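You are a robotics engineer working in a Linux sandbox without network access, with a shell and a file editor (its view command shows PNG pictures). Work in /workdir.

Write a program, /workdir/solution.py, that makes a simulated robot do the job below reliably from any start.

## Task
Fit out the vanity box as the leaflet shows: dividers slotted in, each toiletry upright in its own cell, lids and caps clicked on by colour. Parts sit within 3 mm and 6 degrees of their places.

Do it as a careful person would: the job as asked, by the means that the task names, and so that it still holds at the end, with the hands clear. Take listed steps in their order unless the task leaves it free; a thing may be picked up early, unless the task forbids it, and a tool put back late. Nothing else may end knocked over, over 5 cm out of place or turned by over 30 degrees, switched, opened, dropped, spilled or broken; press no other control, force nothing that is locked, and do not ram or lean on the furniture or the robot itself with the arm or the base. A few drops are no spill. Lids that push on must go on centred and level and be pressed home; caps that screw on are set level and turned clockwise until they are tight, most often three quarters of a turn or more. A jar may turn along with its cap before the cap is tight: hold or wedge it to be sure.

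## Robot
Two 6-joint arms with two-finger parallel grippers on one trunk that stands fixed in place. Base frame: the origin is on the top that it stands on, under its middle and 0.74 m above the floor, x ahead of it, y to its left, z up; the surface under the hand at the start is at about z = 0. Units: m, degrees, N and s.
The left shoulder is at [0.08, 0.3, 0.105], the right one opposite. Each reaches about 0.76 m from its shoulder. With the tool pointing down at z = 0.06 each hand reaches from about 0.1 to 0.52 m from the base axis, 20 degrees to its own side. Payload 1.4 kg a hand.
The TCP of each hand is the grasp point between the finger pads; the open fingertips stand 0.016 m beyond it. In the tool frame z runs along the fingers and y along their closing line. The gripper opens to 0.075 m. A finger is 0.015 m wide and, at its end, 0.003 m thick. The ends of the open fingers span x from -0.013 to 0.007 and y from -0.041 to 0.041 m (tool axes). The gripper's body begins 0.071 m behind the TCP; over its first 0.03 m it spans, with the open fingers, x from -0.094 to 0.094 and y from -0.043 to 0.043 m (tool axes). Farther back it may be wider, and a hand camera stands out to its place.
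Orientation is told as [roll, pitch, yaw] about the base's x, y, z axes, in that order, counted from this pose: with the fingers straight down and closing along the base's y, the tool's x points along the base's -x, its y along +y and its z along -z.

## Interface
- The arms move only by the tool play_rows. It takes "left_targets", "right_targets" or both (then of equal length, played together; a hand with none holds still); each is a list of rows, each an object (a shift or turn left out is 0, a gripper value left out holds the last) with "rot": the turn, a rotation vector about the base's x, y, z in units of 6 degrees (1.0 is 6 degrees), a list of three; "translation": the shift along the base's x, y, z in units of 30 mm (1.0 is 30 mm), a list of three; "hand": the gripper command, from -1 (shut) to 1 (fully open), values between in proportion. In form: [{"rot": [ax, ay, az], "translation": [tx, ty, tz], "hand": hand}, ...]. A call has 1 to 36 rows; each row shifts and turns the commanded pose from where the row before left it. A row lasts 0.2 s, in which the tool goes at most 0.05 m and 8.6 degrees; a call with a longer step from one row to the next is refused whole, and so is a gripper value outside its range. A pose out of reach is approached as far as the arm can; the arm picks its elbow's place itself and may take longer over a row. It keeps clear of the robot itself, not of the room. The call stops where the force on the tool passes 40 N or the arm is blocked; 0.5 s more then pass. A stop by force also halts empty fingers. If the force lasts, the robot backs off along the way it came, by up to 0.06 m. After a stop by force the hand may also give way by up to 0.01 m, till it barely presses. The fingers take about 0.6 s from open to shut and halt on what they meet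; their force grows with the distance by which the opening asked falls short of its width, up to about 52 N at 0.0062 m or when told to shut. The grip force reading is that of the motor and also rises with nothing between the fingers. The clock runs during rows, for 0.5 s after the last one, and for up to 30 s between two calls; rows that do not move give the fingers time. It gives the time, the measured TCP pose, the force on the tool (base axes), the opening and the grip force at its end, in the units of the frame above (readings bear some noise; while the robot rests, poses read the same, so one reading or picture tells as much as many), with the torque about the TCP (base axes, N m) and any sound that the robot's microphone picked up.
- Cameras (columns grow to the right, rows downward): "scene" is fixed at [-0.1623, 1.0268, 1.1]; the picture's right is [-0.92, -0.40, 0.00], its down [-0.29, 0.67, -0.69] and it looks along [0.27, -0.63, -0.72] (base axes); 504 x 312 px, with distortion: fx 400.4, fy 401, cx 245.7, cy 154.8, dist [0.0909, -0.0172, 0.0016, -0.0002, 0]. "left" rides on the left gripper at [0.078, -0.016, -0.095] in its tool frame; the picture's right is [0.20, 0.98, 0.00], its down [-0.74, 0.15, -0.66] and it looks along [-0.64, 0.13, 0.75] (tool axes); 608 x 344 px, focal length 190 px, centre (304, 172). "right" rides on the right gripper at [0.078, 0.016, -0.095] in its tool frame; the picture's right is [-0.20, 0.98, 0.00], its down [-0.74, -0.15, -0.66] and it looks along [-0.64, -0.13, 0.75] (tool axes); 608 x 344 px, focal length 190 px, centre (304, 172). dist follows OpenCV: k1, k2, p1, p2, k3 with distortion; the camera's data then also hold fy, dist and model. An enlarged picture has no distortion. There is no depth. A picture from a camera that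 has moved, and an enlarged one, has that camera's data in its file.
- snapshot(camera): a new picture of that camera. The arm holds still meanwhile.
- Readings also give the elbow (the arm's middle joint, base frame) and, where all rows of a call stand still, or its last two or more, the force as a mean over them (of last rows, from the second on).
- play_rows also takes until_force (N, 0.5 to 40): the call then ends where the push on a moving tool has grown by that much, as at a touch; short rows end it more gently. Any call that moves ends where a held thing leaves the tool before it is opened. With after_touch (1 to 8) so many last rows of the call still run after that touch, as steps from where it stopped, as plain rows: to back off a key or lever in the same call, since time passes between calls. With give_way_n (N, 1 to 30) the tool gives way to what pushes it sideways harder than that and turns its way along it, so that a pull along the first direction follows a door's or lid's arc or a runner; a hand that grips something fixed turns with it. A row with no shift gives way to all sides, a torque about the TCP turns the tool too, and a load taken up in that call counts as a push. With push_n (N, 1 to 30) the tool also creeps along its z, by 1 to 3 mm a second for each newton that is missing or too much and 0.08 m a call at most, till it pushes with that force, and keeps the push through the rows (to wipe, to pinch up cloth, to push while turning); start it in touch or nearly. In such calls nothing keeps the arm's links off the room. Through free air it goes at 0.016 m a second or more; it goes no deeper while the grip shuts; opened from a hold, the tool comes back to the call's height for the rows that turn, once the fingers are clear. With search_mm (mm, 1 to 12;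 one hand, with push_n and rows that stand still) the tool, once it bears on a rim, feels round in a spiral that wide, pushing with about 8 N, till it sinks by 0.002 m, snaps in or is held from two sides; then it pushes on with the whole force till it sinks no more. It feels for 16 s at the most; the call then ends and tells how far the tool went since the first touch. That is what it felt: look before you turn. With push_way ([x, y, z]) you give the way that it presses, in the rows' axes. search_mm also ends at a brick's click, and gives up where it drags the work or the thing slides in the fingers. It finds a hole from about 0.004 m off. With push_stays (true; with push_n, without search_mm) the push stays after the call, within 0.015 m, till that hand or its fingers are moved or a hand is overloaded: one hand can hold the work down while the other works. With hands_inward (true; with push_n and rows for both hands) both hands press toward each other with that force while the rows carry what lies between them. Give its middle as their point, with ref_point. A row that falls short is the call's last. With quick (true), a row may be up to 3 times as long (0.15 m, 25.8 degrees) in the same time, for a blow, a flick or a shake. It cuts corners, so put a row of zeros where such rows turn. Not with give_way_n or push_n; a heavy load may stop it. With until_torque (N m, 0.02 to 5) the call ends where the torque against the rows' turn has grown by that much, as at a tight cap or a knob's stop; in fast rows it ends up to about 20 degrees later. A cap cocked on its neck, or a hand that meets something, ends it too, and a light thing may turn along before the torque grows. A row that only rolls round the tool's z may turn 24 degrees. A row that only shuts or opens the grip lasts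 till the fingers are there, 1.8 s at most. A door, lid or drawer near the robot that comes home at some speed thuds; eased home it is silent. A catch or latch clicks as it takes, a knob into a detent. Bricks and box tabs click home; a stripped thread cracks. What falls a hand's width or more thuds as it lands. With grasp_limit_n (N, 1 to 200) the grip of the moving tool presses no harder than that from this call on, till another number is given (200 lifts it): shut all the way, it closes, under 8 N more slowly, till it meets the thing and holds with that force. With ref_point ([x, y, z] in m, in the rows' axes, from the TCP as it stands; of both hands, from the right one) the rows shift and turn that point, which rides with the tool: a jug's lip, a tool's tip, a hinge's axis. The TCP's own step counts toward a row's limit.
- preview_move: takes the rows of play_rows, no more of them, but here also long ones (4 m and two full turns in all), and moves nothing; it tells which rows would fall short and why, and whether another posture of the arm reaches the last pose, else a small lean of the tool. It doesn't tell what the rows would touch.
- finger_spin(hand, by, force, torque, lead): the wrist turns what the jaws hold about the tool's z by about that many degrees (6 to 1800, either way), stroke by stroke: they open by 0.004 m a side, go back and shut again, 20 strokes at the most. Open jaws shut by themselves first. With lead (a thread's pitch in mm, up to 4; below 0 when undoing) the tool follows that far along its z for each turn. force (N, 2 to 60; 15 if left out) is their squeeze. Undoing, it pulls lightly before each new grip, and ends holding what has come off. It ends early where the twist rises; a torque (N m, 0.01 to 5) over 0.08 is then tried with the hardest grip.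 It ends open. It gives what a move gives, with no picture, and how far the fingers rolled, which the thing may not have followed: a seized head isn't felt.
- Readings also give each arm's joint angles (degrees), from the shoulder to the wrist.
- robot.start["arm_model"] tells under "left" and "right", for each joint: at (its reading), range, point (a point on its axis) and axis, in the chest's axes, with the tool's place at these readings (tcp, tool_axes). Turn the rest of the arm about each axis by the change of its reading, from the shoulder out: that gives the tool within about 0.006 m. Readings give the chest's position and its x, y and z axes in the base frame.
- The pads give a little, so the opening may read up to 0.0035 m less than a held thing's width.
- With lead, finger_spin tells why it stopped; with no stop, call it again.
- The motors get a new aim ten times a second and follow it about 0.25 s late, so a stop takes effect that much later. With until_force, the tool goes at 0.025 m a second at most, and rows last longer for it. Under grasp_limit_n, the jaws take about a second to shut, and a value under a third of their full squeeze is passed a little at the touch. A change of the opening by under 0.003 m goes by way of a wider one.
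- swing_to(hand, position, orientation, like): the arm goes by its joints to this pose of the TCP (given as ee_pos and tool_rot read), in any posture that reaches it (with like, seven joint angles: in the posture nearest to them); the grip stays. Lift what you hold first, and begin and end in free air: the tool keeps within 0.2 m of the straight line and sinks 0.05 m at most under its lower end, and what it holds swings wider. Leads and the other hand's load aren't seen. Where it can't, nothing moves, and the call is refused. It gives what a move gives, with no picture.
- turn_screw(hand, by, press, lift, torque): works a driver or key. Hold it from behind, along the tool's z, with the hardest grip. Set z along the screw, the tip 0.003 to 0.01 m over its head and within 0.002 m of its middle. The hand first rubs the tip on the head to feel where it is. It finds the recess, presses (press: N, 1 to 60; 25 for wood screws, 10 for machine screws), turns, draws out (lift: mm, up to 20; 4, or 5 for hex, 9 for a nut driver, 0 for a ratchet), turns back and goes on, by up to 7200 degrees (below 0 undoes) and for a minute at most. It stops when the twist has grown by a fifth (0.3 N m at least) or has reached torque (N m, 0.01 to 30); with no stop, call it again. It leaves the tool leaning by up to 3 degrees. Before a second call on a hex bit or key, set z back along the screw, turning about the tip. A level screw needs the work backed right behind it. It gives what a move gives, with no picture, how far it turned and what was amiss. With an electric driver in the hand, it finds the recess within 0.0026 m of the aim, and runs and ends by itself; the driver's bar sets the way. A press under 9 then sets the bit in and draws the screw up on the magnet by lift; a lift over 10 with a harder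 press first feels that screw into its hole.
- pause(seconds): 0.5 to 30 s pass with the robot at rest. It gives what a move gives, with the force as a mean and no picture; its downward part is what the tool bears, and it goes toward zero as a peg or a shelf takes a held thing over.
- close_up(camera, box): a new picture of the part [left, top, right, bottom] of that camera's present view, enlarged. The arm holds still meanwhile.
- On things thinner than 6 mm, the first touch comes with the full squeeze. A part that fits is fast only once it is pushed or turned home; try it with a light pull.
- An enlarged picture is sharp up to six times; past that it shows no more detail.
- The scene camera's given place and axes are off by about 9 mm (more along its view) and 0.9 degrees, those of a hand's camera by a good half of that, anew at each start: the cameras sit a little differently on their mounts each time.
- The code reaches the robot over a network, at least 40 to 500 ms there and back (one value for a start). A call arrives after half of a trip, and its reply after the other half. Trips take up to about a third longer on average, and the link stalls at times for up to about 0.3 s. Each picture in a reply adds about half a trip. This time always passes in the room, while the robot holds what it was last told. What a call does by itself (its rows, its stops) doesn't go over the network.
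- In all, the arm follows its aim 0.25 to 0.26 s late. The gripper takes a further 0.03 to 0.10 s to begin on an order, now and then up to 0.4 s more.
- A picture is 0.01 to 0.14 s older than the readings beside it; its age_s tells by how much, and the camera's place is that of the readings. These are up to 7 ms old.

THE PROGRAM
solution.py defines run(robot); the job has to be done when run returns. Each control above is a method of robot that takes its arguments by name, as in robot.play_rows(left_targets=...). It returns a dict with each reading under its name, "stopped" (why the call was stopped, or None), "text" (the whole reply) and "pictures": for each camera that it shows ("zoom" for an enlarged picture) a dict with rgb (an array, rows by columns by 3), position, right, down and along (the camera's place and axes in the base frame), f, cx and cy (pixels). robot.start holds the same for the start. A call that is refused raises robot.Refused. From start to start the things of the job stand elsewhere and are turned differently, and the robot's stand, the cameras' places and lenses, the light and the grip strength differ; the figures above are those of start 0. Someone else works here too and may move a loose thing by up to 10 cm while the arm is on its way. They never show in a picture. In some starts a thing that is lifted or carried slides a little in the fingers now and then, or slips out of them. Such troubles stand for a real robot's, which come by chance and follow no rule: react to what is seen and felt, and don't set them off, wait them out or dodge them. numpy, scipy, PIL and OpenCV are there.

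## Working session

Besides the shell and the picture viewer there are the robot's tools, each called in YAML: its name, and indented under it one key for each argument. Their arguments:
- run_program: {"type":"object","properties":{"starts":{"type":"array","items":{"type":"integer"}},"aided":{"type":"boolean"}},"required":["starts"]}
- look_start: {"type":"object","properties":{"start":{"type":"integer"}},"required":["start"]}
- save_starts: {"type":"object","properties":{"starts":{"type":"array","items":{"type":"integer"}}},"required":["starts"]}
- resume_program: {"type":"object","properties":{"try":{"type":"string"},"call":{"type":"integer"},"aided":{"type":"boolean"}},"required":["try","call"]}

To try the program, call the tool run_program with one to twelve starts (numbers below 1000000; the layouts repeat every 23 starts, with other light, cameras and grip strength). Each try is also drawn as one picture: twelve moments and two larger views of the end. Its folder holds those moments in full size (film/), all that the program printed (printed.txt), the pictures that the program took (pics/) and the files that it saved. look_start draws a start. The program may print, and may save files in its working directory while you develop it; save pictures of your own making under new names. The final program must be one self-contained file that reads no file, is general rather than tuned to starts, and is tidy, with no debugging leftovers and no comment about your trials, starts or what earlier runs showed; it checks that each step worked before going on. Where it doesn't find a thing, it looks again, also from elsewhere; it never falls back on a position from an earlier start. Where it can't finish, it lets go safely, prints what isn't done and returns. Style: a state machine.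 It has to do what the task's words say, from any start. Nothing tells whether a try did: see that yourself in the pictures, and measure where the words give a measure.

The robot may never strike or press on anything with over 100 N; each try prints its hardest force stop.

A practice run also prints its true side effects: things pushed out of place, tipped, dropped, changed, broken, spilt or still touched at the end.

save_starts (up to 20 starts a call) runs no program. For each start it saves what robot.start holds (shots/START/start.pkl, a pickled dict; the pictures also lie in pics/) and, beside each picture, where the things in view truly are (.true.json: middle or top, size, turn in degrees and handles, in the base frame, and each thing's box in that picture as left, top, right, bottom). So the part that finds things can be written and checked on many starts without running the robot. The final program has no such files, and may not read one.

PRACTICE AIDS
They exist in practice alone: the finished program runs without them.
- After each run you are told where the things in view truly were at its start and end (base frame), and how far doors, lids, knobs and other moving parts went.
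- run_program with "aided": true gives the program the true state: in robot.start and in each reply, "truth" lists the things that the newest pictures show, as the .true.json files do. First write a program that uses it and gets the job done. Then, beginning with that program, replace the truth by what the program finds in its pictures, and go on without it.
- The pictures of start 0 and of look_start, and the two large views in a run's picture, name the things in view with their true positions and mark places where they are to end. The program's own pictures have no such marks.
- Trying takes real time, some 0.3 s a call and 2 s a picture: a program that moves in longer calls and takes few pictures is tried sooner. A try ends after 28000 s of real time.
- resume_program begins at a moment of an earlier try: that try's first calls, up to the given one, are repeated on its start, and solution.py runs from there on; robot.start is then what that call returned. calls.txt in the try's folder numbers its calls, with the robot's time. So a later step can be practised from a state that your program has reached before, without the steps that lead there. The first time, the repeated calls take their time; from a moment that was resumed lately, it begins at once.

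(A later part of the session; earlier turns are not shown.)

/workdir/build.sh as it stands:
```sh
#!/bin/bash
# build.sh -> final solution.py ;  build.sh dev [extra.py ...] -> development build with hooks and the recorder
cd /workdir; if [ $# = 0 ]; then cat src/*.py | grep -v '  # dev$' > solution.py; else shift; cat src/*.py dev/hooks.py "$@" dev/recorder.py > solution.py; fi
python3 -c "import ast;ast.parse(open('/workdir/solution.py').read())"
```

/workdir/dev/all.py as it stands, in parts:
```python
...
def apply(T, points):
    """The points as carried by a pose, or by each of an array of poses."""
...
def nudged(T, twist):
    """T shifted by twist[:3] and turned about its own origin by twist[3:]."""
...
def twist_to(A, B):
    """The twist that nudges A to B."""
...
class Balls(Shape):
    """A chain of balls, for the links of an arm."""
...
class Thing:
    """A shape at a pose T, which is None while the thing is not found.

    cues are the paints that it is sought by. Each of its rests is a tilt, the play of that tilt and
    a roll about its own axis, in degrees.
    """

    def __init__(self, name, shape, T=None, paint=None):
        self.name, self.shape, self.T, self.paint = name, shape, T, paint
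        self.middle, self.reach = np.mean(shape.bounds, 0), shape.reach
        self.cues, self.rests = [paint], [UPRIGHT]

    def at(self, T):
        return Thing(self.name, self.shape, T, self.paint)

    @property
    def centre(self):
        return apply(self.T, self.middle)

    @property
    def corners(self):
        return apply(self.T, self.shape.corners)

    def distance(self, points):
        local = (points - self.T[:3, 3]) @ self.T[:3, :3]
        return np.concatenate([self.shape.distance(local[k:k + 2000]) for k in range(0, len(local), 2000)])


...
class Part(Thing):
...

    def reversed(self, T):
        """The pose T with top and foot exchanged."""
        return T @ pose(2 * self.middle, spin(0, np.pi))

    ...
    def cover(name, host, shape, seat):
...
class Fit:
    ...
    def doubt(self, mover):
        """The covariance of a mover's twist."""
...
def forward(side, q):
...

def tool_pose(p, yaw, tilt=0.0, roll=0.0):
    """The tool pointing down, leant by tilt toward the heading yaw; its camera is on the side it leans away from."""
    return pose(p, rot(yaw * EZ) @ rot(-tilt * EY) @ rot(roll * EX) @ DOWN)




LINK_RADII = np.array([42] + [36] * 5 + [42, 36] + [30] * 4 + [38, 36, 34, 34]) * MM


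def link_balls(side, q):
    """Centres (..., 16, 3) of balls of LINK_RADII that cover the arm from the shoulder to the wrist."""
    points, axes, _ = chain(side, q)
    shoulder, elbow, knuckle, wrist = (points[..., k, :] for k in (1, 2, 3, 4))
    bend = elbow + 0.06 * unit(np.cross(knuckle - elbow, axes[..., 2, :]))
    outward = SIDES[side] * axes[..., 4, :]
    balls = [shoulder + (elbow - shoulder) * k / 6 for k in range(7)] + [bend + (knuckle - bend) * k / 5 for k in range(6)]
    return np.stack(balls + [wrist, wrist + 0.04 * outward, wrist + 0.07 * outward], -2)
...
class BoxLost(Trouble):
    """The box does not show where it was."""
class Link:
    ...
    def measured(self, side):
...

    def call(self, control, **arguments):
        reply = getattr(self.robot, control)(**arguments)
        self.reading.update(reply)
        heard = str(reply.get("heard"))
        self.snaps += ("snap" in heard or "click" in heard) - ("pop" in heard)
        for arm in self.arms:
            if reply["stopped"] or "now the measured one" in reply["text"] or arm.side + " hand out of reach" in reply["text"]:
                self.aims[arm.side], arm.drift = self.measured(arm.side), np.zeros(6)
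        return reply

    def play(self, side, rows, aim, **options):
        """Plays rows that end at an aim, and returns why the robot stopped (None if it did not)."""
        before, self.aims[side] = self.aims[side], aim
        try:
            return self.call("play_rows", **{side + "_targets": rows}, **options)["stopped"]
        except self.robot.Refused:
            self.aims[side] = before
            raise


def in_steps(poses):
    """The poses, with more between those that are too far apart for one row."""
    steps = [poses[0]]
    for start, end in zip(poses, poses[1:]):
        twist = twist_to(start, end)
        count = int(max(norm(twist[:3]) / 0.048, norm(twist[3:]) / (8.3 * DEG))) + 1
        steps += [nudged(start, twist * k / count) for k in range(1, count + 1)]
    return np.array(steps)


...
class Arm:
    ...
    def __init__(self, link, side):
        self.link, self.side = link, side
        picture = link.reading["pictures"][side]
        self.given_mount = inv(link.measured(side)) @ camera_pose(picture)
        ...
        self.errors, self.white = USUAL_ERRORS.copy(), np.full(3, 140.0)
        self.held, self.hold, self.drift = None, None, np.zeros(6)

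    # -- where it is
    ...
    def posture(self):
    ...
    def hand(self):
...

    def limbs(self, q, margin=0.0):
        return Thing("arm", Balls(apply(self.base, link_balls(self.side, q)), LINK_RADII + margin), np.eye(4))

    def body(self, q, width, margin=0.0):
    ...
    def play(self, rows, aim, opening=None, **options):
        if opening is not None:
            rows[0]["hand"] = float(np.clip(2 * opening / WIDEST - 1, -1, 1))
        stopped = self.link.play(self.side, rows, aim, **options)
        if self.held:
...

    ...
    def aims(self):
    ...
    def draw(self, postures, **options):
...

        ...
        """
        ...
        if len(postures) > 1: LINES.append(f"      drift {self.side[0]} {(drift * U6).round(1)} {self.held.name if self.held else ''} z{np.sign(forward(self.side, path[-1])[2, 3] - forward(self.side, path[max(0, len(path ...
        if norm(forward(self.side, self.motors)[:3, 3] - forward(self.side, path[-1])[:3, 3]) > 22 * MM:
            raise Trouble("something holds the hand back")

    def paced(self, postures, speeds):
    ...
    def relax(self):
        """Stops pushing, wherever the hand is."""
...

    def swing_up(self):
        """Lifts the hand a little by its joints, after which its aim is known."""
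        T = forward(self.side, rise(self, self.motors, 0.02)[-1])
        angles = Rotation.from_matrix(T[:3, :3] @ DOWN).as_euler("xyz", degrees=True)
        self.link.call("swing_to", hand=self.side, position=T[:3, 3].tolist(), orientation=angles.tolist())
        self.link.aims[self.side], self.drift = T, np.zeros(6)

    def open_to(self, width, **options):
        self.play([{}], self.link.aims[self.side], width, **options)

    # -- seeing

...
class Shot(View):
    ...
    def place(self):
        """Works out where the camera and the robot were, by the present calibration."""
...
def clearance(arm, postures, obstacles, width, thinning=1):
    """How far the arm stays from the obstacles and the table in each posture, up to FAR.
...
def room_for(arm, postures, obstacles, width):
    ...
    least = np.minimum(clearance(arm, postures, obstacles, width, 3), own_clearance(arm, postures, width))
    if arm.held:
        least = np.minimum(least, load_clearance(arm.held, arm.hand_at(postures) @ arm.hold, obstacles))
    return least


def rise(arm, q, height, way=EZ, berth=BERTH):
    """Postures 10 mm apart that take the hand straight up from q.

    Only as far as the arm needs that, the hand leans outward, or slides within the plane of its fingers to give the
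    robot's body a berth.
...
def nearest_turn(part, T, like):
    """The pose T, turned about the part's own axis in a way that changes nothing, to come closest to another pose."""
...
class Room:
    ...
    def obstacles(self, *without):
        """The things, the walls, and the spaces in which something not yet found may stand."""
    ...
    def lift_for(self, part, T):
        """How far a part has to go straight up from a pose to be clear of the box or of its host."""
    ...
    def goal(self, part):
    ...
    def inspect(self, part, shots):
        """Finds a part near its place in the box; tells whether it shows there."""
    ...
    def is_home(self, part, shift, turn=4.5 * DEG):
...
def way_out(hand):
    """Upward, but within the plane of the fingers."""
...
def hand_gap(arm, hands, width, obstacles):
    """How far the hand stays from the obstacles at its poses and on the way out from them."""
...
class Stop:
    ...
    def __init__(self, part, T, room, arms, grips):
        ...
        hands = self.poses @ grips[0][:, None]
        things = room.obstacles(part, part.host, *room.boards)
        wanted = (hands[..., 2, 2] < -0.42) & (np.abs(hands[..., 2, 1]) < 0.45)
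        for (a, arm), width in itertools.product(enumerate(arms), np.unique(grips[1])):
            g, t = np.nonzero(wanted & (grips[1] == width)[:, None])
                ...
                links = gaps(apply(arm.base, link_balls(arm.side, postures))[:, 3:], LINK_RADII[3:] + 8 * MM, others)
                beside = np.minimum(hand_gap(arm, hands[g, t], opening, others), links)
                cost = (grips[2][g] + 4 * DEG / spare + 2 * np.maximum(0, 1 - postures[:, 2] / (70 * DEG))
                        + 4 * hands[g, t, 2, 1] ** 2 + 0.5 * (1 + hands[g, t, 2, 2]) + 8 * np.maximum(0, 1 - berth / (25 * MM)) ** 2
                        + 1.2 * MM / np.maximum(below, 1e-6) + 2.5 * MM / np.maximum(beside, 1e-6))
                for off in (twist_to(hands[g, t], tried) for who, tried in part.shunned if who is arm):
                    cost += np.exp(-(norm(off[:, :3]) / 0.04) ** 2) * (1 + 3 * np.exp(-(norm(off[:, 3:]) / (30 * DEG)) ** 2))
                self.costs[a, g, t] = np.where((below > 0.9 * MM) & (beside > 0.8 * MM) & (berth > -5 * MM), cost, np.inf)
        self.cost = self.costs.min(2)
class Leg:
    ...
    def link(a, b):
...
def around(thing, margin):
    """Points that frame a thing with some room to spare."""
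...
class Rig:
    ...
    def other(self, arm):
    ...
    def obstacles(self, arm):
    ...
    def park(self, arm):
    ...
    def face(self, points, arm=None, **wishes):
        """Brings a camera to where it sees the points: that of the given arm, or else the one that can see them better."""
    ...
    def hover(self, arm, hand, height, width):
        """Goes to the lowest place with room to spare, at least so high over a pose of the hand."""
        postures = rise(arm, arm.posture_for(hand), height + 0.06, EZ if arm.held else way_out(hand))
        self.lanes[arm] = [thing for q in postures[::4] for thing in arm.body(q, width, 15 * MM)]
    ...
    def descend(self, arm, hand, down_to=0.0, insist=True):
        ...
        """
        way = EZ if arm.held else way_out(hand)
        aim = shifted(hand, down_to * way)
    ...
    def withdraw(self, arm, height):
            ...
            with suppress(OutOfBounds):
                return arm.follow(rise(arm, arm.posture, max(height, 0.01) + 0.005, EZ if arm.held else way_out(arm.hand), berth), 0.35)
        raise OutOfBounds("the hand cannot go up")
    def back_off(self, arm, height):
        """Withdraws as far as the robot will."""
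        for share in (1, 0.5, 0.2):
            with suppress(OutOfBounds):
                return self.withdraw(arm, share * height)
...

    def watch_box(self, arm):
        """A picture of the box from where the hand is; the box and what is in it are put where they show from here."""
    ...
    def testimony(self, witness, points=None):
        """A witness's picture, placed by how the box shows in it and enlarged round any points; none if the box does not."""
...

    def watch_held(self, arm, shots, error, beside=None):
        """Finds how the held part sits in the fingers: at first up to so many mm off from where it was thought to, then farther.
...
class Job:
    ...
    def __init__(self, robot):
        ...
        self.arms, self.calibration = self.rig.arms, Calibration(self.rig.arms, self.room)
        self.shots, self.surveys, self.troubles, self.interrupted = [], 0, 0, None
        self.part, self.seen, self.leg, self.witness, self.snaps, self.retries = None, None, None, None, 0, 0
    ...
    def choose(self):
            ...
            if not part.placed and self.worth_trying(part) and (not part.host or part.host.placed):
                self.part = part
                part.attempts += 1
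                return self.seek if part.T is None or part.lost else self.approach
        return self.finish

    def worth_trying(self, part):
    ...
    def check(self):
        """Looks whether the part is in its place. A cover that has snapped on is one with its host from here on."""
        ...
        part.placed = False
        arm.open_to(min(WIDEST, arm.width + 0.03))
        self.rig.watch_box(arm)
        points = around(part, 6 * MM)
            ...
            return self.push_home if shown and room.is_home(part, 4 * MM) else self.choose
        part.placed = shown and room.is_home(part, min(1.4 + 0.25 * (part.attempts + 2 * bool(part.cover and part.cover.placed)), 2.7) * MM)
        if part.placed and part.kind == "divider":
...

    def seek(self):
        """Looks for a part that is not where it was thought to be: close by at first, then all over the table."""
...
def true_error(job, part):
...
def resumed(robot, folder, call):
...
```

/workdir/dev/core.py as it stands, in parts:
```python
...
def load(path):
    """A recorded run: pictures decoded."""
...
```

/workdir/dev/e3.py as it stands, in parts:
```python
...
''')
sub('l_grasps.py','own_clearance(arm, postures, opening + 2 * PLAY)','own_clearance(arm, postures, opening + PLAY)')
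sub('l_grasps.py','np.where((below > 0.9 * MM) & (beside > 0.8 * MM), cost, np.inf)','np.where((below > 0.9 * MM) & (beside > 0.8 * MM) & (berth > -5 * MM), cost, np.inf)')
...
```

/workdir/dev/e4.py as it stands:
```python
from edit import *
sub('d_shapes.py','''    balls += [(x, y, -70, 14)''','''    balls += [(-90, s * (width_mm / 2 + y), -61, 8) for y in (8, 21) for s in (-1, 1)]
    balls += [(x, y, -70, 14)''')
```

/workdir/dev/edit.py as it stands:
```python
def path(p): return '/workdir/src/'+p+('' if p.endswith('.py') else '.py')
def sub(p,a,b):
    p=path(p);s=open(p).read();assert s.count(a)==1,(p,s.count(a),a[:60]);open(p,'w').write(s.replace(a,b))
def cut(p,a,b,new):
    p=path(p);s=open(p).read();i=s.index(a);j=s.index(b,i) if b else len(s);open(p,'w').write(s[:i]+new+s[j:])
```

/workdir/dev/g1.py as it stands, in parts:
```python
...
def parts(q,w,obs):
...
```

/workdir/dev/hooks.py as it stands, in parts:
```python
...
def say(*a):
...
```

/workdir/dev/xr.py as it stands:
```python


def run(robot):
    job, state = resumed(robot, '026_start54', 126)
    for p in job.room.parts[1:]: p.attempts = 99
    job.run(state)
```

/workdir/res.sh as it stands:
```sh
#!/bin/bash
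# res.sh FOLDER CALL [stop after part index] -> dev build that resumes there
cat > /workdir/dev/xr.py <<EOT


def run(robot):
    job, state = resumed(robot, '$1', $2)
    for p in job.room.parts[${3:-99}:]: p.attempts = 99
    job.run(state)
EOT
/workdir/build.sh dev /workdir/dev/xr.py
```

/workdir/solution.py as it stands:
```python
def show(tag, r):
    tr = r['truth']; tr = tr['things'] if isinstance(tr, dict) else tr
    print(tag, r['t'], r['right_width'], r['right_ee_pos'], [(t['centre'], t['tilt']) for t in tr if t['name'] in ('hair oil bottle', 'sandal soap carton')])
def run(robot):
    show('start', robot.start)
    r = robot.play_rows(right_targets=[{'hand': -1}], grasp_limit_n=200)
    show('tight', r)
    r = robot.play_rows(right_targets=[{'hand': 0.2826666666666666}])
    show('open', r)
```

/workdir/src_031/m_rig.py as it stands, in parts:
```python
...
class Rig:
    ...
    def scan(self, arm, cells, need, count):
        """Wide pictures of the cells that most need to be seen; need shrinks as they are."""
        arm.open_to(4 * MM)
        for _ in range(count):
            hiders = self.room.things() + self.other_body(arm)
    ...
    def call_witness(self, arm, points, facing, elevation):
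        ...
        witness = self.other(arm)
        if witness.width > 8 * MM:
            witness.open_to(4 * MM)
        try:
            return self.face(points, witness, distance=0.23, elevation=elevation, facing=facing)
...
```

```bash
cd /workdir/dev && cat > e7.py <<'E'
from edit import *
cut('g_arm','    def call(self, control','def in_steps','''    def call(self, control, **arguments):
        reply = getattr(self.robot, control)(**arguments)
        self.reading.update(reply)
        heard = str(reply.get("heard"))
        self.snaps += ("snap" in heard or "click" in heard) - ("pop" in heard)
        return reply

    def play(self, arm, rows, aim, **options):
        """Plays rows that end at an aim, and returns why the robot stopped (None if it did not).

        A stop sets both aims to where the hands are. After a row that falls short, the aim can only be guessed.
        """
        lead = twist_to(self.measured(arm.side), self.aims[arm.side])
        reply = self.call("play_rows", **{arm.side + "_targets": rows}, **options)
        self.aims[arm.side] = aim
        if reply["stopped"] or "now the measured one" in reply["text"]:
            for each in self.arms:
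                self.aims[each.side], each.drift = self.measured(each.side), np.zeros(6)
        elif arm.side + " hand out of reach" in reply["text"]:
            self.aims[arm.side], arm.astray = nudged(self.measured(arm.side), lead), True
        return reply["stopped"]


''')
sub('g_arm','self.link.play(self.side, rows, aim, **options)','self.link.play(self, rows, aim, **options)')
sub('g_arm','''        self.held, self.hold, self.drift = None, None, np.zeros(6)
''','''        self.held, self.hold, self.drift, self.astray = None, None, np.zeros(6), False
''')
sub('g_arm','''> 22 * MM:
            raise Trouble''','''> 22 * MM:
            self.astray = True
            raise Trouble''')
cut('g_arm','    def swing_up','    def open_to','''    def swing_up(self):
        """Lifts the hand a little by its joints, after which its aim is known."""
        T = forward(self.side, rise(self, self.motors, 0.02, self.way_up(self.hand))[-1])
        angles = Rotation.from_matrix(T[:3, :3] @ DOWN).as_euler("xyz", degrees=True)
        reply = self.link.call("swing_to", hand=self.side, position=T[:3, 3].tolist(), orientation=angles.tolist(),
                               like=self.link.reading[self.side + "_joint angles"])
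        self.link.aims[self.side], self.drift, self.astray = self.link.measured(self.side) if reply["stopped"] else T, np.zeros(6), False
        if self.held:
            self.held.T = self.hand @ self.hold

''')
sub('g_arm','''    def limbs(self, q, margin=0.0):
        return Thing("arm", Balls(apply(self.base, link_balls(self.side, q)), LINK_RADII + margin), np.eye(4))
''','''    def way_up(self, hand):
        """The way up from a pose of the hand: plumb with a load, else within the plane of the fingers."""
        return EZ if self.held else way_out(hand)

    def limbs(self, q, margin=0.0):
        return Thing("arm", Balls(apply(self.base, link_balls(self.side, q)), LINK_RADII + margin * LINK_MARGINS), np.eye(4))
''')
cut('f_kinematics','def tool_pose','def link_balls','''LINK_RADII = np.array([42] + [36] * 5 + [42, 36] + [30] * 4 + [38, 36, 34, 34]) * MM
LINK_MARGINS = np.array([1] * 7 + [2.2] * 9)  # the robot keeps the other arm farthest from the forearm and the wrist


''')
sub('m_rig','height + 0.06, EZ if arm.held else way_out(hand))','height + 0.06, arm.way_up(hand))')
sub('m_rig','way = EZ if arm.held else way_out(hand)','way = arm.way_up(hand)')
sub('m_rig','0.005, EZ if arm.held else way_out(arm.hand), berth)','0.005, arm.way_up(arm.hand), berth)')
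sub('m_rig','''    def watch_box(self''','''    def spread(self, arm):
        """Opens the fingers out of their camera's way, as far as there is room."""
        for opening in np.arange(min(WIDEST, arm.width + 0.03), arm.width + 5 * MM, -5 * MM):
            if clearance(arm, arm.posture[None], self.obstacles(arm), opening)[0] > 7 * MM:
                return arm.open_to(opening)

    def watch_box(self''')
sub('m_rig','''    def watch_held(self''','''    def views(self, points, distance, count):
        """Pictures of some points in the box, so many from each hand."""
        shots = []
        for arm in self.arms:
            self.park(self.other(arm))
            arm.open_to(4 * MM)
            been = []
            for _ in range(count):
                been.append(self.face(points, arm, distance=distance, elevation=65, unlike=been).posture)
                shots += self.testimony(arm, points)
        if not shots:
            raise BoxLost("the box is not where it was")
        return shots

    def watch_held(self''')
sub('n_job','        arm.open_to(min(WIDEST, arm.width + 0.03))\n','        self.rig.spread(arm)\n')
sub('n_job','self.shots, self.surveys, self.troubles, self.interrupted = [], 0, 0, None','self.shots, self.surveys, self.troubles, self.interrupted, self.reviewed = [], 0, 0, None, False')
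sub('n_job','''                self.part = part
                part.attempts += 1
                return self.seek if part.T is None or part.lost else self.approach
        return self.finish
''','''                self.part, self.reviewed = part, False
                part.attempts += 1
                return self.seek if part.T is None or part.lost else self.approach
        return self.finish if self.reviewed else self.review
''')
sub('n_job','''    def seek(self):''','''    def review(self):
        """Looks at the toiletries once more, as any may have been jostled since its check, and more closely at a doubtful one."""
        room = self.room
        toiletries = [part for part in room.parts if part.placed and part.kind in ("round", "carton")]
        shots = self.rig.views(np.vstack([thing.corners for thing in [room.box] + toiletries]), 0.24, 2) if toiletries else []
        for part in toiletries:
            if not (room.inspect(part, shots) and room.is_home(part, 2 * MM)):
                say("doubt", part.name, (twist_to(nearest_turn(part, room.goal(part), part.T), part.T) * U6).round(1))  # dev
                closer = self.rig.views(around(part, 8 * MM), 0.18, 1)
                part.placed = room.inspect(part, closer + shots) and room.is_home(part, max(2.4 * MM, part.leeway))
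            say("review", part.name, part.placed, (twist_to(nearest_turn(part, room.goal(part), part.T), part.T) * U6).round(1), true_error(self, part))  # dev
        self.reviewed = True
        return self.choose

    def seek(self):''')
sub('n_job','min(1.4 + 0.25 * (part.attempts + 2 * bool(part.cover and part.cover.placed)), 2.7) * MM)','part.leeway)')
sub('d_shapes','''    def reversed(self''','''    @property
    def leeway(self):
        """How far from its place it may be found and still be left there: the more work it has cost, the farther."""
        return min(1.4 + 0.25 * (self.attempts + 2 * bool(self.cover and self.cover.placed)), 2.7) * MM

    def reversed(self''')
sub('n_job','''        for arm in self.arms:
            arm.relax()
        if self.leg:
            part, leg, arm = self.part, self.leg, self.leg.arm
''','''        for arm in self.arms:
            arm.relax()
        if self.leg:
            part, leg, arm = self.part, self.leg, self.leg.arm
''')
sub('n_job','''            if arm.held:
                self.rig.back_off(arm, self.room.lift_for(part, part.T))
            elif arm.hand[2, 3] < 0.13:
                arm.open_to(min(WIDEST, max(arm.width, leg.width + 2 * PLAY)))
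                self.rig.back_off(arm, 0.05)
''','''            if arm.held:
                self.rig.back_off(arm, self.room.lift_for(part, part.T))
            elif arm.hand[2, 3] < 0.13:
                if arm.width < leg.width + PLAY:
                    arm.open_to(leg.width + 2 * PLAY)
                self.rig.back_off(arm, 0.05)
        for arm in self.arms:
            self.rig.back_off(arm, 0)
''')
sub('m_rig','''        """Withdraws as far as the robot will."""
        for share in (1, 0.5, 0.2):
''','''        """Withdraws as far as the robot will, beginning by its joints if the arm's aim is in doubt."""
        if arm.astray:
            with suppress(self.link.robot.Refused):
                arm.swing_up()
        for share in (1, 0.5, 0.2) if height else ():
''')
sub('l_grasps','''        things = room.obstacles(part, part.host, *room.boards)
''','''        things = room.obstacles(part, part.host, *room.boards)
        loose = [thing for thing in things if thing in room.parts and thing.kind != "divider"]
''')
sub('l_grasps','''                beside = np.minimum(hand_gap(arm, hands[g, t], opening, others), links)
''','''                beside = np.minimum(hand_gap(arm, hands[g, t], opening, [thing for thing in others if thing not in loose]), links)
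                apart = hand_gap(arm, hands[g, t], opening, loose)
''')
sub('l_grasps','+ 2.5 * MM / np.maximum(beside, 1e-6))','+ 2.5 * MM / np.maximum(beside, 1e-6) + (4.5 * MM / np.maximum(apart, 1e-6)) ** 1.5)')
sub('l_grasps','(beside > 0.8 * MM)','(np.minimum(beside, apart) > 0.8 * MM)')
E
python3 e7.py && grep -n "tool_pose" ../src/*.py; python3 - <<'E'
import pickle,glob,collections
c=collections.Counter()
for p in glob.glob('/workdir/runs/02[3-9]*/log.pkl')[:14]:
    D=pickle.load(open(p,'rb'))
    for n,k,r,_ in D['log']:
        if not isinstance(r,str) and 'measured one' in r['text']: c[n,bool(r['stopped'])]+=1;t=r['text']
print(c,t[-500:] if c else '')
E
cd /workdir; grep "==" runs/031_start66/say.txt | tail -4; timeout 250 python3 dev/p5.py 3 20 | cut -c1-200
```

```text
Counter({('play_rows', True): 1}) .5, 2.0]
right_ft_force: [0.2, 0.7, 0.7]
right_wrist_torque: [0.0, 0.0, 0.02]
right_width: 0.0036
right_grip_force: 0.1
right_joint angles: [0.9, -42.9, 0.0, 112.5, 73.8, 92.6, -0.9]
right_elbow: [-0.1001, -0.3021, 0.2991]
left joints allow a turn about the tool's z of: [120.0, -120.0]
chest position: [0.0, -0.0001, 0.1049]
chest axes: [[1.0, -0.0001, 0.0], [0.0001, 1.0, 0.0], [0.0, 0.0, 1.0]]
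stopped in row 12 (left hand): the held thing left the tool; the commanded pose is now the measured one
[1037] == check t=1380
[1042] == choose t=1381
[1042] == finish t=1381
[1046] == report t=1390Traceback (most recent call last):
  File "/workdir/dev/p5.py", line 23, in <module>
    r=np.array(r);print(nm,'extra legs',int(r[:,1].sum()),'lean',r[:,2].mean().round(),'| end movable',np.sort(r[:,5]).round(1)[:6],'| end fixed',np.sort(r[:,6]).round(1)[[0,1,2,len(r)//2]],'| start',np.sort(r[:,3:5].min(1)).round(1)[:3],'h',np.unique(r[:,7].round()))
                                                                                                                                                  ~~~~~~~~~~~~~~~~~~~~~~~~^^^^^^^^^^^^^^^^^^^
IndexError: index 2 is out of bounds for axis 0 with size 2
```

```bash
cd /workdir && ./res.sh 031_start66 1042
```

```text
(no output)
```

resume_program:
  try: "031_start66"
  call: 1042
  aided: true

```text
start 66: the program ran to its end; ended at 1391 s after 4 calls; force stops 0; side effects: none; picture: runs/034_start66/film.png
truly, at the start (base frame, m): vanity box middle [0.291, 0.172, 0.023], turned -90.0 degrees; long divider middle [0.213, 0.435, 0.025], turned -90.0 degrees; short divider middle [0.313, 0.435, 0.025], turned -90.0 degrees; long divider middle [0.263, 0.435, 0.025], turned -90.0 degrees; short divider middle [0.363, 0.435, 0.025], turned -90.0 degrees; rose water bottle middle [0.589, 0.496, 0.042], turned -163.0 degrees; hair oil bottle middle [0.145, 0.528, 0.047], turned -15.0 degrees; talc tin middle [0.478, 0.095, 0.051], turned 171.0 degrees; cotton bud tub middle [0.1, 0.111, 0.04], turned 94.0 degrees; sandal soap carton middle [0.445, -0.272, 0.041], turned 148.0 degrees; henna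 carton middle [0.305, -0.065, 0.046], turned -20.0 degrees; cold cream pot middle [0.489, -0.191, 0.036], turned -48.0 degrees; balm pot middle [0.252, -0.335, 0.028], turned -79.0 degrees; face clay pot middle [0.34, -0.173, 0.036], turned 43.0 degrees; rose water cap middle [0.267, -0.256, 0.018], turned 54.0 degrees; hair oil cap middle [0.262, -0.18, 0.018], turned 109.0 degrees
truly, at the end (base frame, m): vanity box middle [0.29, 0.172, 0.023], turned -90.0 degrees; long divider middle [0.318, 0.173, 0.027], turned 90.0 degrees; short divider middle [0.29, 0.204, 0.027], turned -180.0 degrees; long divider middle [0.262, 0.172, 0.027], turned 90.0 degrees; short divider middle [0.29, 0.141, 0.027], turned -180.0 degrees; rose water bottle middle [0.347, 0.236, 0.052], turned -62.0 degrees; hair oil bottle middle [0.342, 0.172, 0.057], turned -98.0 degrees; talc tin middle [0.348, 0.109, 0.061], turned 173.0 degrees; cotton bud tub middle [0.29, 0.235, 0.05], turned 162.0 degrees; sandal soap carton middle [0.29, 0.173, 0.043], turned -90.0 degrees; henna carton middle [0.292, 0.108, 0.048], turned 91.0 degrees; cold cream pot middle [0.233, 0.233, 0.038], turned -54.0 degrees; balm pot middle [0.232, 0.171, 0.038], turned -94.0 degrees; face clay pot middle [0.233, 0.109, 0.038], turned 73.0 degrees; rose water cap middle [0.347, 0.236, 0.092], turned 73.0 degrees; cold cream lid middle [0.233, 0.233, 0.064], turned 69.0 degrees
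The vanity box is fitted out.
calls 4 pics 0 real 7 cpu 0 MB 128
```

```bash
cd /workdir && cat > res.sh <<'E'
#!/bin/bash
# res.sh FOLDER CALL [stop after part index] [state] -> dev build that resumes there
cat > /workdir/dev/xr.py <<EOT


def run(robot):
    job, state = resumed(robot, '$1', $2)
    for p in job.room.parts[${3:-99}:]: p.attempts = 99
    job.run(getattr(job, '${4:-none}', state))
EOT
/workdir/build.sh dev /workdir/dev/xr.py
E
./res.sh 031_start66 1042 99 choose && grep -n "def review" solution.py
```

```text
2702:    def review(self):
```

resume_program:
  try: "031_start66"
  call: 1042
  aided: true

```text
start 66: the program ran to its end; ended at 1706 s after 250 calls; force stops 0; side effects: none; picture: runs/035_start66/film.png
truly, at the start (base frame, m): vanity box middle [0.291, 0.172, 0.023], turned -90.0 degrees; long divider middle [0.213, 0.435, 0.025], turned -90.0 degrees; short divider middle [0.313, 0.435, 0.025], turned -90.0 degrees; long divider middle [0.263, 0.435, 0.025], turned -90.0 degrees; short divider middle [0.363, 0.435, 0.025], turned -90.0 degrees; rose water bottle middle [0.589, 0.496, 0.042], turned -163.0 degrees; hair oil bottle middle [0.145, 0.528, 0.047], turned -15.0 degrees; talc tin middle [0.478, 0.095, 0.051], turned 171.0 degrees; cotton bud tub middle [0.1, 0.111, 0.04], turned 94.0 degrees; sandal soap carton middle [0.445, -0.272, 0.041], turned 148.0 degrees; henna carton middle [0.305, -0.065, 0.046], turned -20.0 degrees; cold cream pot middle [0.489, -0.191, 0.036], turned -48.0 degrees; balm pot middle [0.252, -0.335, 0.028], turned -79.0 degrees; face clay pot middle [0.34, -0.173, 0.036], turned 43.0 degrees; rose water cap middle [0.267, -0.256, 0.018], turned 54.0 degrees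; hair oil cap middle [0.262, -0.18, 0.018], turned 109.0 degrees
truly, at the end (base frame, m): vanity box middle [0.29, 0.172, 0.023], turned -90.0 degrees; long divider middle [0.318, 0.173, 0.027], turned 90.0 degrees; short divider middle [0.29, 0.204, 0.027], turned -180.0 degrees; long divider middle [0.262, 0.172, 0.027], turned 90.0 degrees; short divider middle [0.29, 0.141, 0.027], turned -180.0 degrees; rose water bottle middle [0.347, 0.236, 0.052], turned -62.0 degrees; hair oil bottle middle [0.345, 0.173, 0.057], turned -109.0 degrees; talc tin middle [0.348, 0.109, 0.061], turned 173.0 degrees; cotton bud tub middle [0.29, 0.234, 0.05], turned 162.0 degrees; sandal soap carton middle [0.29, 0.173, 0.043], turned -90.0 degrees; henna carton middle [0.29, 0.11, 0.048], turned 90.0 degrees; cold cream pot middle [0.233, 0.233, 0.038], turned -54.0 degrees; balm pot middle [0.233, 0.171, 0.038], turned -94.0 degrees; face clay pot middle [0.233, 0.109, 0.038], turned 73.0 degrees; rose water cap middle [0.347, 0.236, 0.092], turned 73.0 degrees; hair oil cap middle [0.345, 0.173, 0.102], turned 20.0 degrees
The vanity box is fitted out.
calls 250 pics 66 real 437 cpu 50 MB 267
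```

```bash
cd /workdir && grep -v drift runs/035_start66/say.txt | grep -vE "^\[[0-9]+\] (==|held|line|recog|ink|off|width|grasp)" | cut -c1-170
```

```text
[1048] register 0.83/2574 [-0.8 -1.  -2.3 -0.3 -0.  -0.2]
[1052] register 0.74/3335 [-0.4 -2.3 -1.   0.2  0.2 -0.1]
[1059] register 0.80/2469 [ 3.  -0.2 -0.6 -0.1  0.5  0. ]
[1063] register 0.81/2576 [ 1.3 -1.8 -1.3  0.2  0.1 -0.1]
[1064] inspect ['0.88/1432']
[1064] review rose water bottle True [-0.   0.7  0.1  0.2  0.  -0. ] TRUE [-1. -0. -4.]
[1064] inspect ['0.85/1295']
[1064] doubt hair oil bottle [-5.  -0.6 -0.   0.1  0.1 -0. ]
[1070] register 0.70/1819 [ 2.2 -0.9 -2.2  0.   0.6  0.1]
[1077] register 0.74/2631 [ 1.3 -0.6 -1.1 -0.2  0.2 -0.1]
[1078] inspect ['0.77/3337']
[1078] review hair oil bottle False [-4.7 -0.7 -0.3 -0.1  0.   0. ] TRUE [ 0. -5. -4.]
[1078] inspect ['0.69/1885']
[1078] review talc tin True [ 0.8  0.   0.   0.2  0.4 -0. ] TRUE [-0.  1. -0.]
[1078] inspect ['0.65/1732']
[1078] review cotton bud tub True [ 0.1 -0.8  0.3 -0.2  0.2  0. ] TRUE [0.  0.  0.5]
[1078] inspect ['0.74/1268']
[1078] review sandal soap carton True [ 0.   0.5 -0.4 -0.1 -0.1 -0.2] TRUE [-1.  0. -0.]
[1078] inspect ['0.69/1270']
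[1078] review henna carton True [ 0.7 -1.3 -0.5  0.1  1.3  0.3] TRUE [1. 2. 0.]
[1078] inspect ['0.84/1475']
[1078] review cold cream pot True [ 0.2 -1.8  0.7  0.1  0.  -0. ] TRUE [ 2.   0.  -1.8]
[1078] inspect ['0.85/1320']
[1078] review balm pot True [-0.7 -0.9  0.7 -0.   0.2 -0. ] TRUE [ 1.  -1.  -1.8]
[1078] inspect ['0.74/1275']
[1078] review face clay pot True [-0.1  0.5  0.2  0.1 -0.1  0. ] TRUE [-0.   0.  -1.8]
[1078] hair oil bottle left final [5.4 1.7 1.7] lean 8 [-2.  0. 68.]
[1099] register 0.72/1093 [ 3.1 -1.8 -0.9  0.3  0.9  0.4]
[1101] register 0.82/2127 [-5.4  1.2  0.5 -0.4 -0.9 -0.7]
[1108] register 0.78/1232 [-1.6  0.1 -0.4 -0.1 -0.6 -0.4]
[1122] register 0.74/769 [ 0.3  0.7 -0.1 -0.2  0.  -0.2]
[1124] register 0.83/2113 [-1.7  0.2  0.4 -0.1 -0.3 -0.1]
[1125] inspect ['0.72/1855']
[1125] check True [-1.9  0.4 -0.5 -0.   0.3 -0. ] TRUE [-1. -2. -4.]
[1131] register 0.75/3651 [-1.   1.6  0.7 -0.3  0.1 -0.1]
[1135] register 0.64/3864 [ 0.5  2.4  1.  -0.2  0.1  0.3]
[1142] register 0.77/2338 [ 1.4  1.   0.8 -0.1  0.1  0.2]
[1146] register 0.78/3379 [-0.1  0.7  0.5 -0.1 -0.1  0.1]
[1147] inspect ['0.87/1165']
[1147] review rose water bottle True [-0.1  0.5  0.1  0.1  0.1 -0. ] TRUE [-1. -0. -4.]
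[1147] inspect ['0.83/1198']
[1147] review hair oil bottle True [-1.7  0.1  0.1 -0.   0.1 -0. ] TRUE [-1. -2. -4.]
[1147] inspect ['0.70/2295']
[1147] review talc tin True [ 0.8 -0.3  0.2  0.1  0.5 -0. ] TRUE [-0.  1. -0.]
[1147] inspect ['0.60/1505']
[1147] review cotton bud tub True [-0.1 -0.9 -0.1 -0.2  0.3 -0. ] TRUE [0.  0.  0.5]
[1147] inspect ['0.72/1842']
[1147] review sandal soap carton True [-0.5  0.2 -0.4 -0.2  0.4 -0.1] TRUE [-1.  0. -0.]
[1147] inspect ['0.78/1862']
[1147] doubt henna carton [ 1.8 -1.5 -0.8 -0.1  0.4  0.6]
[1153] register 0.76/2632 [-1.7  0.7 -0.2 -0.1 -0.2  0.4]
[1160] register 0.81/2080 [-0.8  1.3  1.3 -0.3 -0.1 -0. ]
[1161] inspect ['0.77/3696']
[1161] review henna carton False [ 1.9 -1.6 -0.8 -0.3  0.3  0.5] TRUE [1. 2. 0.]
[1161] inspect ['0.81/1610']
[1161] review cold cream pot True [-0.  -1.8  0.8 -0.   0.2 -0. ] TRUE [ 2.   0.  -1.8]
[1161] inspect ['0.84/1732']
[1161] review balm pot True [-0.5 -0.8  0.8 -0.1  0.2 -0. ] TRUE [ 1.   0.  -1.8]
[1161] inspect ['0.68/1880']
[1161] review face clay pot True [-0.   0.5  0.8  0.4  0.   0. ] TRUE [-0.   0.  -1.8]
[1161] henna carton left final [5.4 1.6 1.8] lean 8 [-0. -2. 67.]
[1178] register 0.77/2853 [-0.3  0.4 -0.2  0.  -0.1  0.3]
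[1180] register 0.95/1602 [-0.1 -0.8  1.9 -0.2  0.1 -0. ]
[1188] register 0.79/2592 [ 0.   0.3  0.5 -0.1 -0.1 -0. ]
[1201] register 0.85/2295 [ 0.8  0.1 -0.5  0.1  0.2  0.1]
[1203] register 0.93/1516 [-1.2 -1.4  1.7 -0.1 -0.1 -0.1]
[1204] inspect ['0.48/1975']
[1204] check False [ 1.6  2.9 -0.5  0.1 -0.7 -2.3] TRUE [-1. -1.  0.]
[1204] henna carton left final [6.2 2.2 1.8] lean 8 [-2.  0. 74.]
[1223] register 0.77/1571 [ 0.6 -0.9  0.4  0.2  0.2 -0.3]
[1225] register 0.89/1624 [-1.6 -1.9 -0.6 -0.  -0.4  0.2]
[1237] register 0.80/1186 [-1.1 -0.6  0.3 -0.1  0.  -0.1]
[1251] register 0.78/1343 [ 0.3 -1.1  0.1  0.1 -0.1 -0.1]
[1253] register 0.92/1515 [-0.2 -1.  -0.3 -0.  -0.2  0.5]
[1254] inspect ['0.93/1747']
[1254] check True [ 0.1  0.9 -0.3  0.2 -0.1  0.2] TRUE [-1.  0.  0.]
[1260] register 0.73/3280 [-1.6 -0.  -1.3 -0.  -0.3  0.5]
[1264] register 0.75/2820 [-0.2  2.4 -1.6 -0.4 -0.1 -0. ]
[1271] register 0.66/3034 [ 2.7  2.6  0.  -0.2  0.2  0.3]
[1275] register 0.70/3491 [ 1.6  0.7 -0.6 -0.   0.   0.4]
[1276] inspect ['0.89/1275']
[1276] review rose water bottle True [-0.3  0.9 -0.1  0.4  0.2  0. ] TRUE [-1. -0. -4.]
[1276] inspect ['0.84/1280']
[1276] doubt hair oil bottle [-2.1  0.7 -0.2  0.3  0.3 -0. ]
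[1282] register 0.69/2450 [ 5.9 -0.1  0.4  0.2  1.6  0.3]
[1289] register 0.75/2565 [ 1.5  2.1  0.6 -0.4 -0.2  0.2]
[1290] inspect ['0.67/3707']
[1290] review hair oil bottle True [-1.6  0.4 -0.3  0.1  0.2 -0. ] TRUE [-1. -2. -4.]
[1290] inspect ['0.68/1962']
[1290] review talc tin True [ 0.9 -0.1  0.1  0.1  0.3 -0. ] TRUE [-0.  1. -0.]
[1290] inspect ['0.63/1525']
[1290] review cotton bud tub True [ 0.2 -0.7  0.   0.1  0.2 -0. ] TRUE [1.  0.  0.5]
[1290] inspect ['0.66/1680']
[1290] review sandal soap carton True [-0.5  0.6 -0.2  0.1  0.6  0. ] TRUE [-1.  0. -0.]
[1290] inspect ['0.69/1258']
[1290] review henna carton True [-0.3  1.  -0.7  0.1  0.5  0.1] TRUE [-1.  0.  0.]
[1290] inspect ['0.82/1678']
[1290] review cold cream pot True [ 0.  -1.9  0.9  0.   0.4 -0. ] TRUE [ 2.   0.  -1.8]
[1290] inspect ['0.85/1532']
[1290] review balm pot True [-0.3 -0.7  0.6  0.2  0.1  0. ] TRUE [ 1.   0.  -1.8]
[1290] inspect ['0.68/1695']
[1290] review face clay pot True [-0.   0.5  0.6  0.2  0.   0. ] TRUE [-0.   0.  -1.8]
```

```bash
cd /workdir/dev && cat > e8.py <<'E'
from edit import *
sub('n_job','''        part.placed = shown and room.is_home(part, part.leeway)
        if part.placed and part.kind == "divider":
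            part.T = nearest_turn(part, room.goal(part), part.T)
        return self.choose
''','''        part.placed = shown and room.is_home(part, part.leeway)
        if part.kind != "divider":
            part.placed = part.placed or self.second_look(part, part.leeway)
        elif part.placed:
            part.T = nearest_turn(part, room.goal(part), part.T)
        return self.choose

    def second_look(self, part, leeway, shots=()):
        """Whether close views from both hands, with the fingers out of the way, show a toiletry in its place."""
        closer = self.rig.views(around(part.at(self.room.goal(part)), 8 * MM), 0.18, 1)
        shown = self.room.inspect(part, [*closer, *shots])
        say("second look", part.name, shown, (twist_to(nearest_turn(part, self.room.goal(part), part.T), part.T) * U6).round(1), true_error(self, part))  # dev
        return shown and self.room.is_home(part, leeway)
''')
cut('n_job','                say("doubt"','            say("review"','''                part.placed = self.second_look(part, max(2.4 * MM, part.leeway), shots)
''')
sub('n_job','as any may have been jostled since its check, and more closely at a doubtful one.','as any of them may have been jostled since its check.')
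sub('m_rig','''        for arm in self.arms:
            self.park(self.other(arm))
            arm.open_to(4 * MM)
            been = []
''','''        for arm in self.arms:
            self.park(self.other(arm))
            self.shut(arm)
            been = []
''')
sub('m_rig','''        if witness.width > 8 * MM:
            witness.open_to(4 * MM)
''','''        self.shut(witness)
''')
sub('m_rig','''need shrinks as they are."""
        arm.open_to(4 * MM)
''','''need shrinks as they are."""
        self.shut(arm)
''')
sub('m_rig','''    def spread(self''','''    def shut(self, arm):
        """Brings empty fingers together, where they hide the least."""
        if arm.width > 8 * MM:
            arm.open_to(4 * MM)

    def spread(self''')
E
python3 e8.py; cd ..; sed -n '/def views/,/return shots/p' src/m_rig.py
```

```text
    def views(self, points, distance, count):
        """Pictures of some points in the box, so many from each hand."""
        shots = []
        for arm in self.arms:
            self.park(self.other(arm))
            self.shut(arm)
            been = []
            for _ in range(count):
                been.append(self.face(points, arm, distance=distance, elevation=65, unlike=been).posture)
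                shots += self.testimony(arm, points)
        if not shots:
            raise BoxLost("the box is not where it was")
        return shots
```

```bash
cd /workdir/dev && cat > e9.py <<'E'
from edit import *
sub('m_rig','''        shots = []
        for arm in self.arms:
            self.park(self.other(arm))
            self.shut(arm)
            been = []
            for _ in range(count):
                been.append(self.face(points, arm, distance=distance, elevation=65, unlike=been).posture)
                shots += self.testimony(arm, points)
''','''        shots = []
        for arm in self.arms:
            self.park(arm)
        for arm in self.arms:
            self.shut(arm)
            been = []
            for _ in range(count):
                been.append(self.face(points, arm, distance=distance, elevation=65, unlike=been).posture)
                shots += self.testimony(arm, points)
            self.park(arm)
''')
E
python3 e9.py; cd ..; cat > dev/xr.py <<'E'


def run(robot):
    job, state = resumed(robot, '031_start66', 615)
    for p in job.room.parts[11:]: p.attempts = 99
    old = Job.stand_in
    def stand_in(self):
        if 'oil' in self.part.name and not hasattr(self, 'spoilt'):
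            self.spoilt = True
            arm = self.leg.arm
            self.rig.link.aims[arm.side] = nudged(self.rig.link.aims[arm.side], np.array([0.01, 0.0, -0.035, 0.03, 0.05, 0]))
            say('SPOILT AIM')
        return old(self)
    Job.stand_in = stand_in
    job.run(state)
E
./build.sh dev dev/xr.py
```

```text
(no output)
```

resume_program:
  try: "031_start66"
  call: 615
  aided: true

```text
start 66: the program ran to its end; ended at 1095 s after 184 calls; force stops 0; side effects: none; picture: runs/036_start66/film.png
truly, at the start (base frame, m): vanity box middle [0.291, 0.172, 0.023], turned -90.0 degrees; long divider middle [0.213, 0.435, 0.025], turned -90.0 degrees; short divider middle [0.313, 0.435, 0.025], turned -90.0 degrees; long divider middle [0.263, 0.435, 0.025], turned -90.0 degrees; short divider middle [0.363, 0.435, 0.025], turned -90.0 degrees; rose water bottle middle [0.589, 0.496, 0.042], turned -163.0 degrees; hair oil bottle middle [0.145, 0.528, 0.047], turned -15.0 degrees; talc tin middle [0.478, 0.095, 0.051], turned 171.0 degrees; cotton bud tub middle [0.1, 0.111, 0.04], turned 94.0 degrees; sandal soap carton middle [0.445, -0.272, 0.041], turned 148.0 degrees; henna carton middle [0.305, -0.065, 0.046], turned -20.0 degrees; cold cream pot middle [0.489, -0.191, 0.036], turned -48.0 degrees; balm pot middle [0.252, -0.335, 0.028], turned -79.0 degrees; face clay pot middle [0.34, -0.173, 0.036], turned 43.0 degrees; rose water cap middle [0.267, -0.256, 0.018], turned 54.0 degrees; hair oil cap middle [0.262, -0.18, 0.018], turned 109.0 degrees
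truly, at the end (base frame, m): vanity box middle [0.29, 0.172, 0.023], turned -90.0 degrees; long divider middle [0.318, 0.172, 0.027], turned 90.0 degrees; short divider middle [0.29, 0.203, 0.027], turned -180.0 degrees; long divider middle [0.262, 0.172, 0.027], turned 90.0 degrees; short divider middle [0.29, 0.14, 0.027], turned -180.0 degrees; rose water bottle middle [0.347, 0.236, 0.052], turned -62.0 degrees; hair oil bottle middle [0.346, 0.173, 0.057], turned -170.0 degrees; talc tin middle [0.348, 0.109, 0.061], turned 173.0 degrees; cotton bud tub middle [0.29, 0.234, 0.05], turned 162.0 degrees; sandal soap carton middle [0.289, 0.172, 0.043], turned -90.0 degrees; henna carton middle [0.305, -0.065, 0.046], turned -20.0 degrees; cold cream pot middle [0.489, -0.191, 0.036], turned -48.0 degrees; balm pot middle [0.252, -0.335, 0.028], turned -79.0 degrees; face clay pot middle [0.34, -0.173, 0.036], turned 43.0 degrees; rose water cap middle [0.347, 0.236, 0.092], turned 73.0 degrees; hair oil cap middle [0.346, 0.173, 0.102], turned -40.0 degrees
stand_in, hair oil bottle: something holds the hand back
Not done: henna carton, cold cream pot, balm pot, face clay pot, cold cream lid, balm lid, face clay lid
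calls 184 pics 55 real 302 cpu 40 MB 271
```

```bash
cd /workdir && grep -v drift runs/036_start66/say.txt | grep -vE "^\[[0-9]+\] (held|ink|width|register|inspect)" | cut -c1-190; cd dev; python3 y5.py '036*'
```

```text
[615] == release t=834
[618] == check t=836
[622] check False [ 2.9 -0.5 -0.2 -0.2  0.2 -0.1] TRUE [ 1.  3. -0.]
[639] second look sandal soap carton True [ 3.   0.3 -0.3  0.6 -0.  -0.2] TRUE [ 1.  3. -0.]
[639] == choose t=869
[639] == approach t=869
[639] sandal soap carton left final [6.3 2.1 2.2] lean 8 [-0. -2. 69.]
[642] recognise ['0.79/1104/0.41/t0', '0.85/929/0.41/t0', '0.90/936/0.41/t0', '0.90/933/0.41/t0']
[642] off plan [ 0.5 -1.5  0.1 -1.  -0.2 -0.2]
[642] == grasp t=872
[648] grasp miss [ 0.2 -0.3  3.  -0.2  0.1  0.2] opening 58
[651] == carry t=882
[653] == stand_in t=886
[660] line up 39 [ 0.4  0.3  0.9 -0.  -0.3  0.1]
[666] line up 1 [-0.3  0.2 -0.9  0.4  0.6 -0.2]
[666] == release t=897
[669] == check t=900
[674] check True [-0.9 -0.1 -0.3  0.1  0.1 -0. ] TRUE [ 0. -1. -0.]
[674] == choose t=902
[674] == review t=902
[701] review rose water bottle True [ 0.2  1.1  0.3  0.1 -0.2  0. ] TRUE [-1. -0. -4.]
[713] second look hair oil bottle False [-1.3  0.3 -0.  -0.2  0.2  0. ] TRUE [ 0.  8. -0.]
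[713] review hair oil bottle False [-1.3  0.3 -0.  -0.2  0.2  0. ] TRUE [ 0.  8. -0.]
[713] review talc tin True [ 0.7  0.   0.3  0.2  0.4 -0. ] TRUE [-0.  1. -0.]
[713] review cotton bud tub True [ 0.2 -0.6  0.4 -0.1 -0.1  0. ] TRUE [1.  0.  0.5]
[713] review sandal soap carton True [-0.3 -0.4 -0.   0.  -0.6 -0. ] TRUE [ 0. -1. -0.]
[713] == choose t=976
[713] == approach t=976
[713] hair oil bottle left final [5.3 1.7 1.7] lean 8 [-2.  0. 68.]
[716] recognise ['0.35/788/-0.16/t5', '0.55/538/0.44/t44', '0.50/412/-0.05/t81', '0.39/700/0.15/t0', '0.43/700/0.08/t0', '0.45/332/0.26/t90']
[716] off plan [-30.6  -1.4   5.7  -0.4  43.1  -0.2]
[716] hair oil bottle left final [7.4 3.2 1.7] lean 35 [-6.  0. 66.]
[719] recognise ['0.50/635/0.24/t24', '0.39/340/0.17/t81', '0.40/638/-0.11/t0', '0.36/322/0.43/t90']
[719] off plan [  4.8  -0.4  17.1  -0.3 -19.2   0.6]
[719] hair oil bottle left final [5.8 1.7 1.7] lean 25 [-5.  0. 60.]
[722] recognise ['0.88/565/0.51/t19', '0.47/265/0.47/t97', '0.66/580/0.43/t15', '0.34/550/-0.14/t0', '0.43/338/0.38/t90', '0.42/610/-0.03/t1']
[722] off plan [ 16.9   1.5 -16.    1.5  -4.9  -0.6]
[722] hair oil bottle left final [5.8 1.9 1.7] lean 16 [-3.  0. 68.]
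[725] recognise ['0.76/658/0.51/t19', '0.59/622/0.51/t24', '0.41/395/0.56/t112', '0.42/652/0.33/t1', '0.47/670/0.08/t1', '0.40/338/0.35/t90']
[725] off plan [ 1.9  1.4 -0.4  0.1 -0.2 -0. ]
[725] == grasp t=994
[730] grasp miss [-0.9  0.1 -1.6  0.1  0.4 -0.1] opening 55
[733] == carry t=1005
[735] == stand_in t=1009
[735] SPOILT AIM
[743] TROUBLE something holds the hand back
[743] == recover t=1015
[748] == resume t=1020
[748] == replan t=1020
[748] == carry t=1020
[752] == stand_in t=1030
[760] line up 39 [-0.3  0.2  1.  -0.1 -0.2  0.2]
[766] line up 1 [-0.6 -0.1 -0.5  0.1  0.6 -0.3]
[766] == release t=1045
[769] == check t=1048
[774] check True [-0.9  1.  -0.2  0.   0.  -0. ] TRUE [-1. -1. -4.]
[774] == choose t=1050
[774] == review t=1050
[799] review rose water bottle True [ 0.1  0.9  0.1 -0.1 -0.1  0. ] TRUE [-1. -0. -4.]
[799] review hair oil bottle True [-0.9  0.7  0.1 -0.1  0.1 -0. ] TRUE [-1. -1. -4.]
[799] review talc tin True [ 1.  -0.1  0.5 -0.2  0.2 -0. ] TRUE [-0.  1. -0.]
[799] review cotton bud tub True [ 0.  -0.5  0.3 -0.2 -0.1  0. ] TRUE [1.  0.  0.5]
[799] review sandal soap carton True [ 0.1 -0.4 -0.2 -0.2 -0.9 -0. ] TRUE [ 0. -1. -0.]
[799] == choose t=1095
[799] == finish t=1095
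[799] == report t=1095
036_start66
   617 -> 618 release sandal soap carton | hair oil bottle [ 0. -2.  0.] tilt 18 
```

```bash
cd /workdir && grep -l "" runs/*/printed.txt | wc -l; grep -H -i -E "left the tool|slip" runs/*/printed.txt | cut -c1-170 | head -30; for d in runs/02[0-9]* runs/03*; do n=$(wc -l < $d/calls.txt); echo -n "$(basename $d):$n "; done
```

```text
90
runs/024_start47/printed.txt:   [339] stopped: stopped in row 12 (left hand): the held thing left the tool; the commanded pose is now the measured one
runs/024_start47/printed.txt:carry, hair oil bottle: stopped in row 12 (left hand): the held thing left the tool; the commanded pose is now the measured one
020_start13:73 021_start1:235 021_start14:247 021_start20:60 021_start22:310 022_start3:479 023_start1:1291 023_start14:955 023_start20:1312 023_start22:1356 024_start46:970 024_start47:963 024_start48:1053 024_start49:1011 024_start50:984 024_start51:1030 024_start52:1028 024_start53:1065 025_start0:1406 026_start54:1039 026_start55:964 026_start56:1076 026_start57:1058 026_start58:1041 026_start59:1012 026_start60:971 026_start61:980 027_start54:308 028_start59:1032 029_start54:186 030_start54:178 031_start62:1076 031_start63:1024 031_start64:1041 031_start65:1071 031_start66:1046 031_start67:1171 031_start68:913 031_start69:931 032_start66:616 033_start66:617 034_start66:1046 035_start66:1292 036_start66:799 
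```

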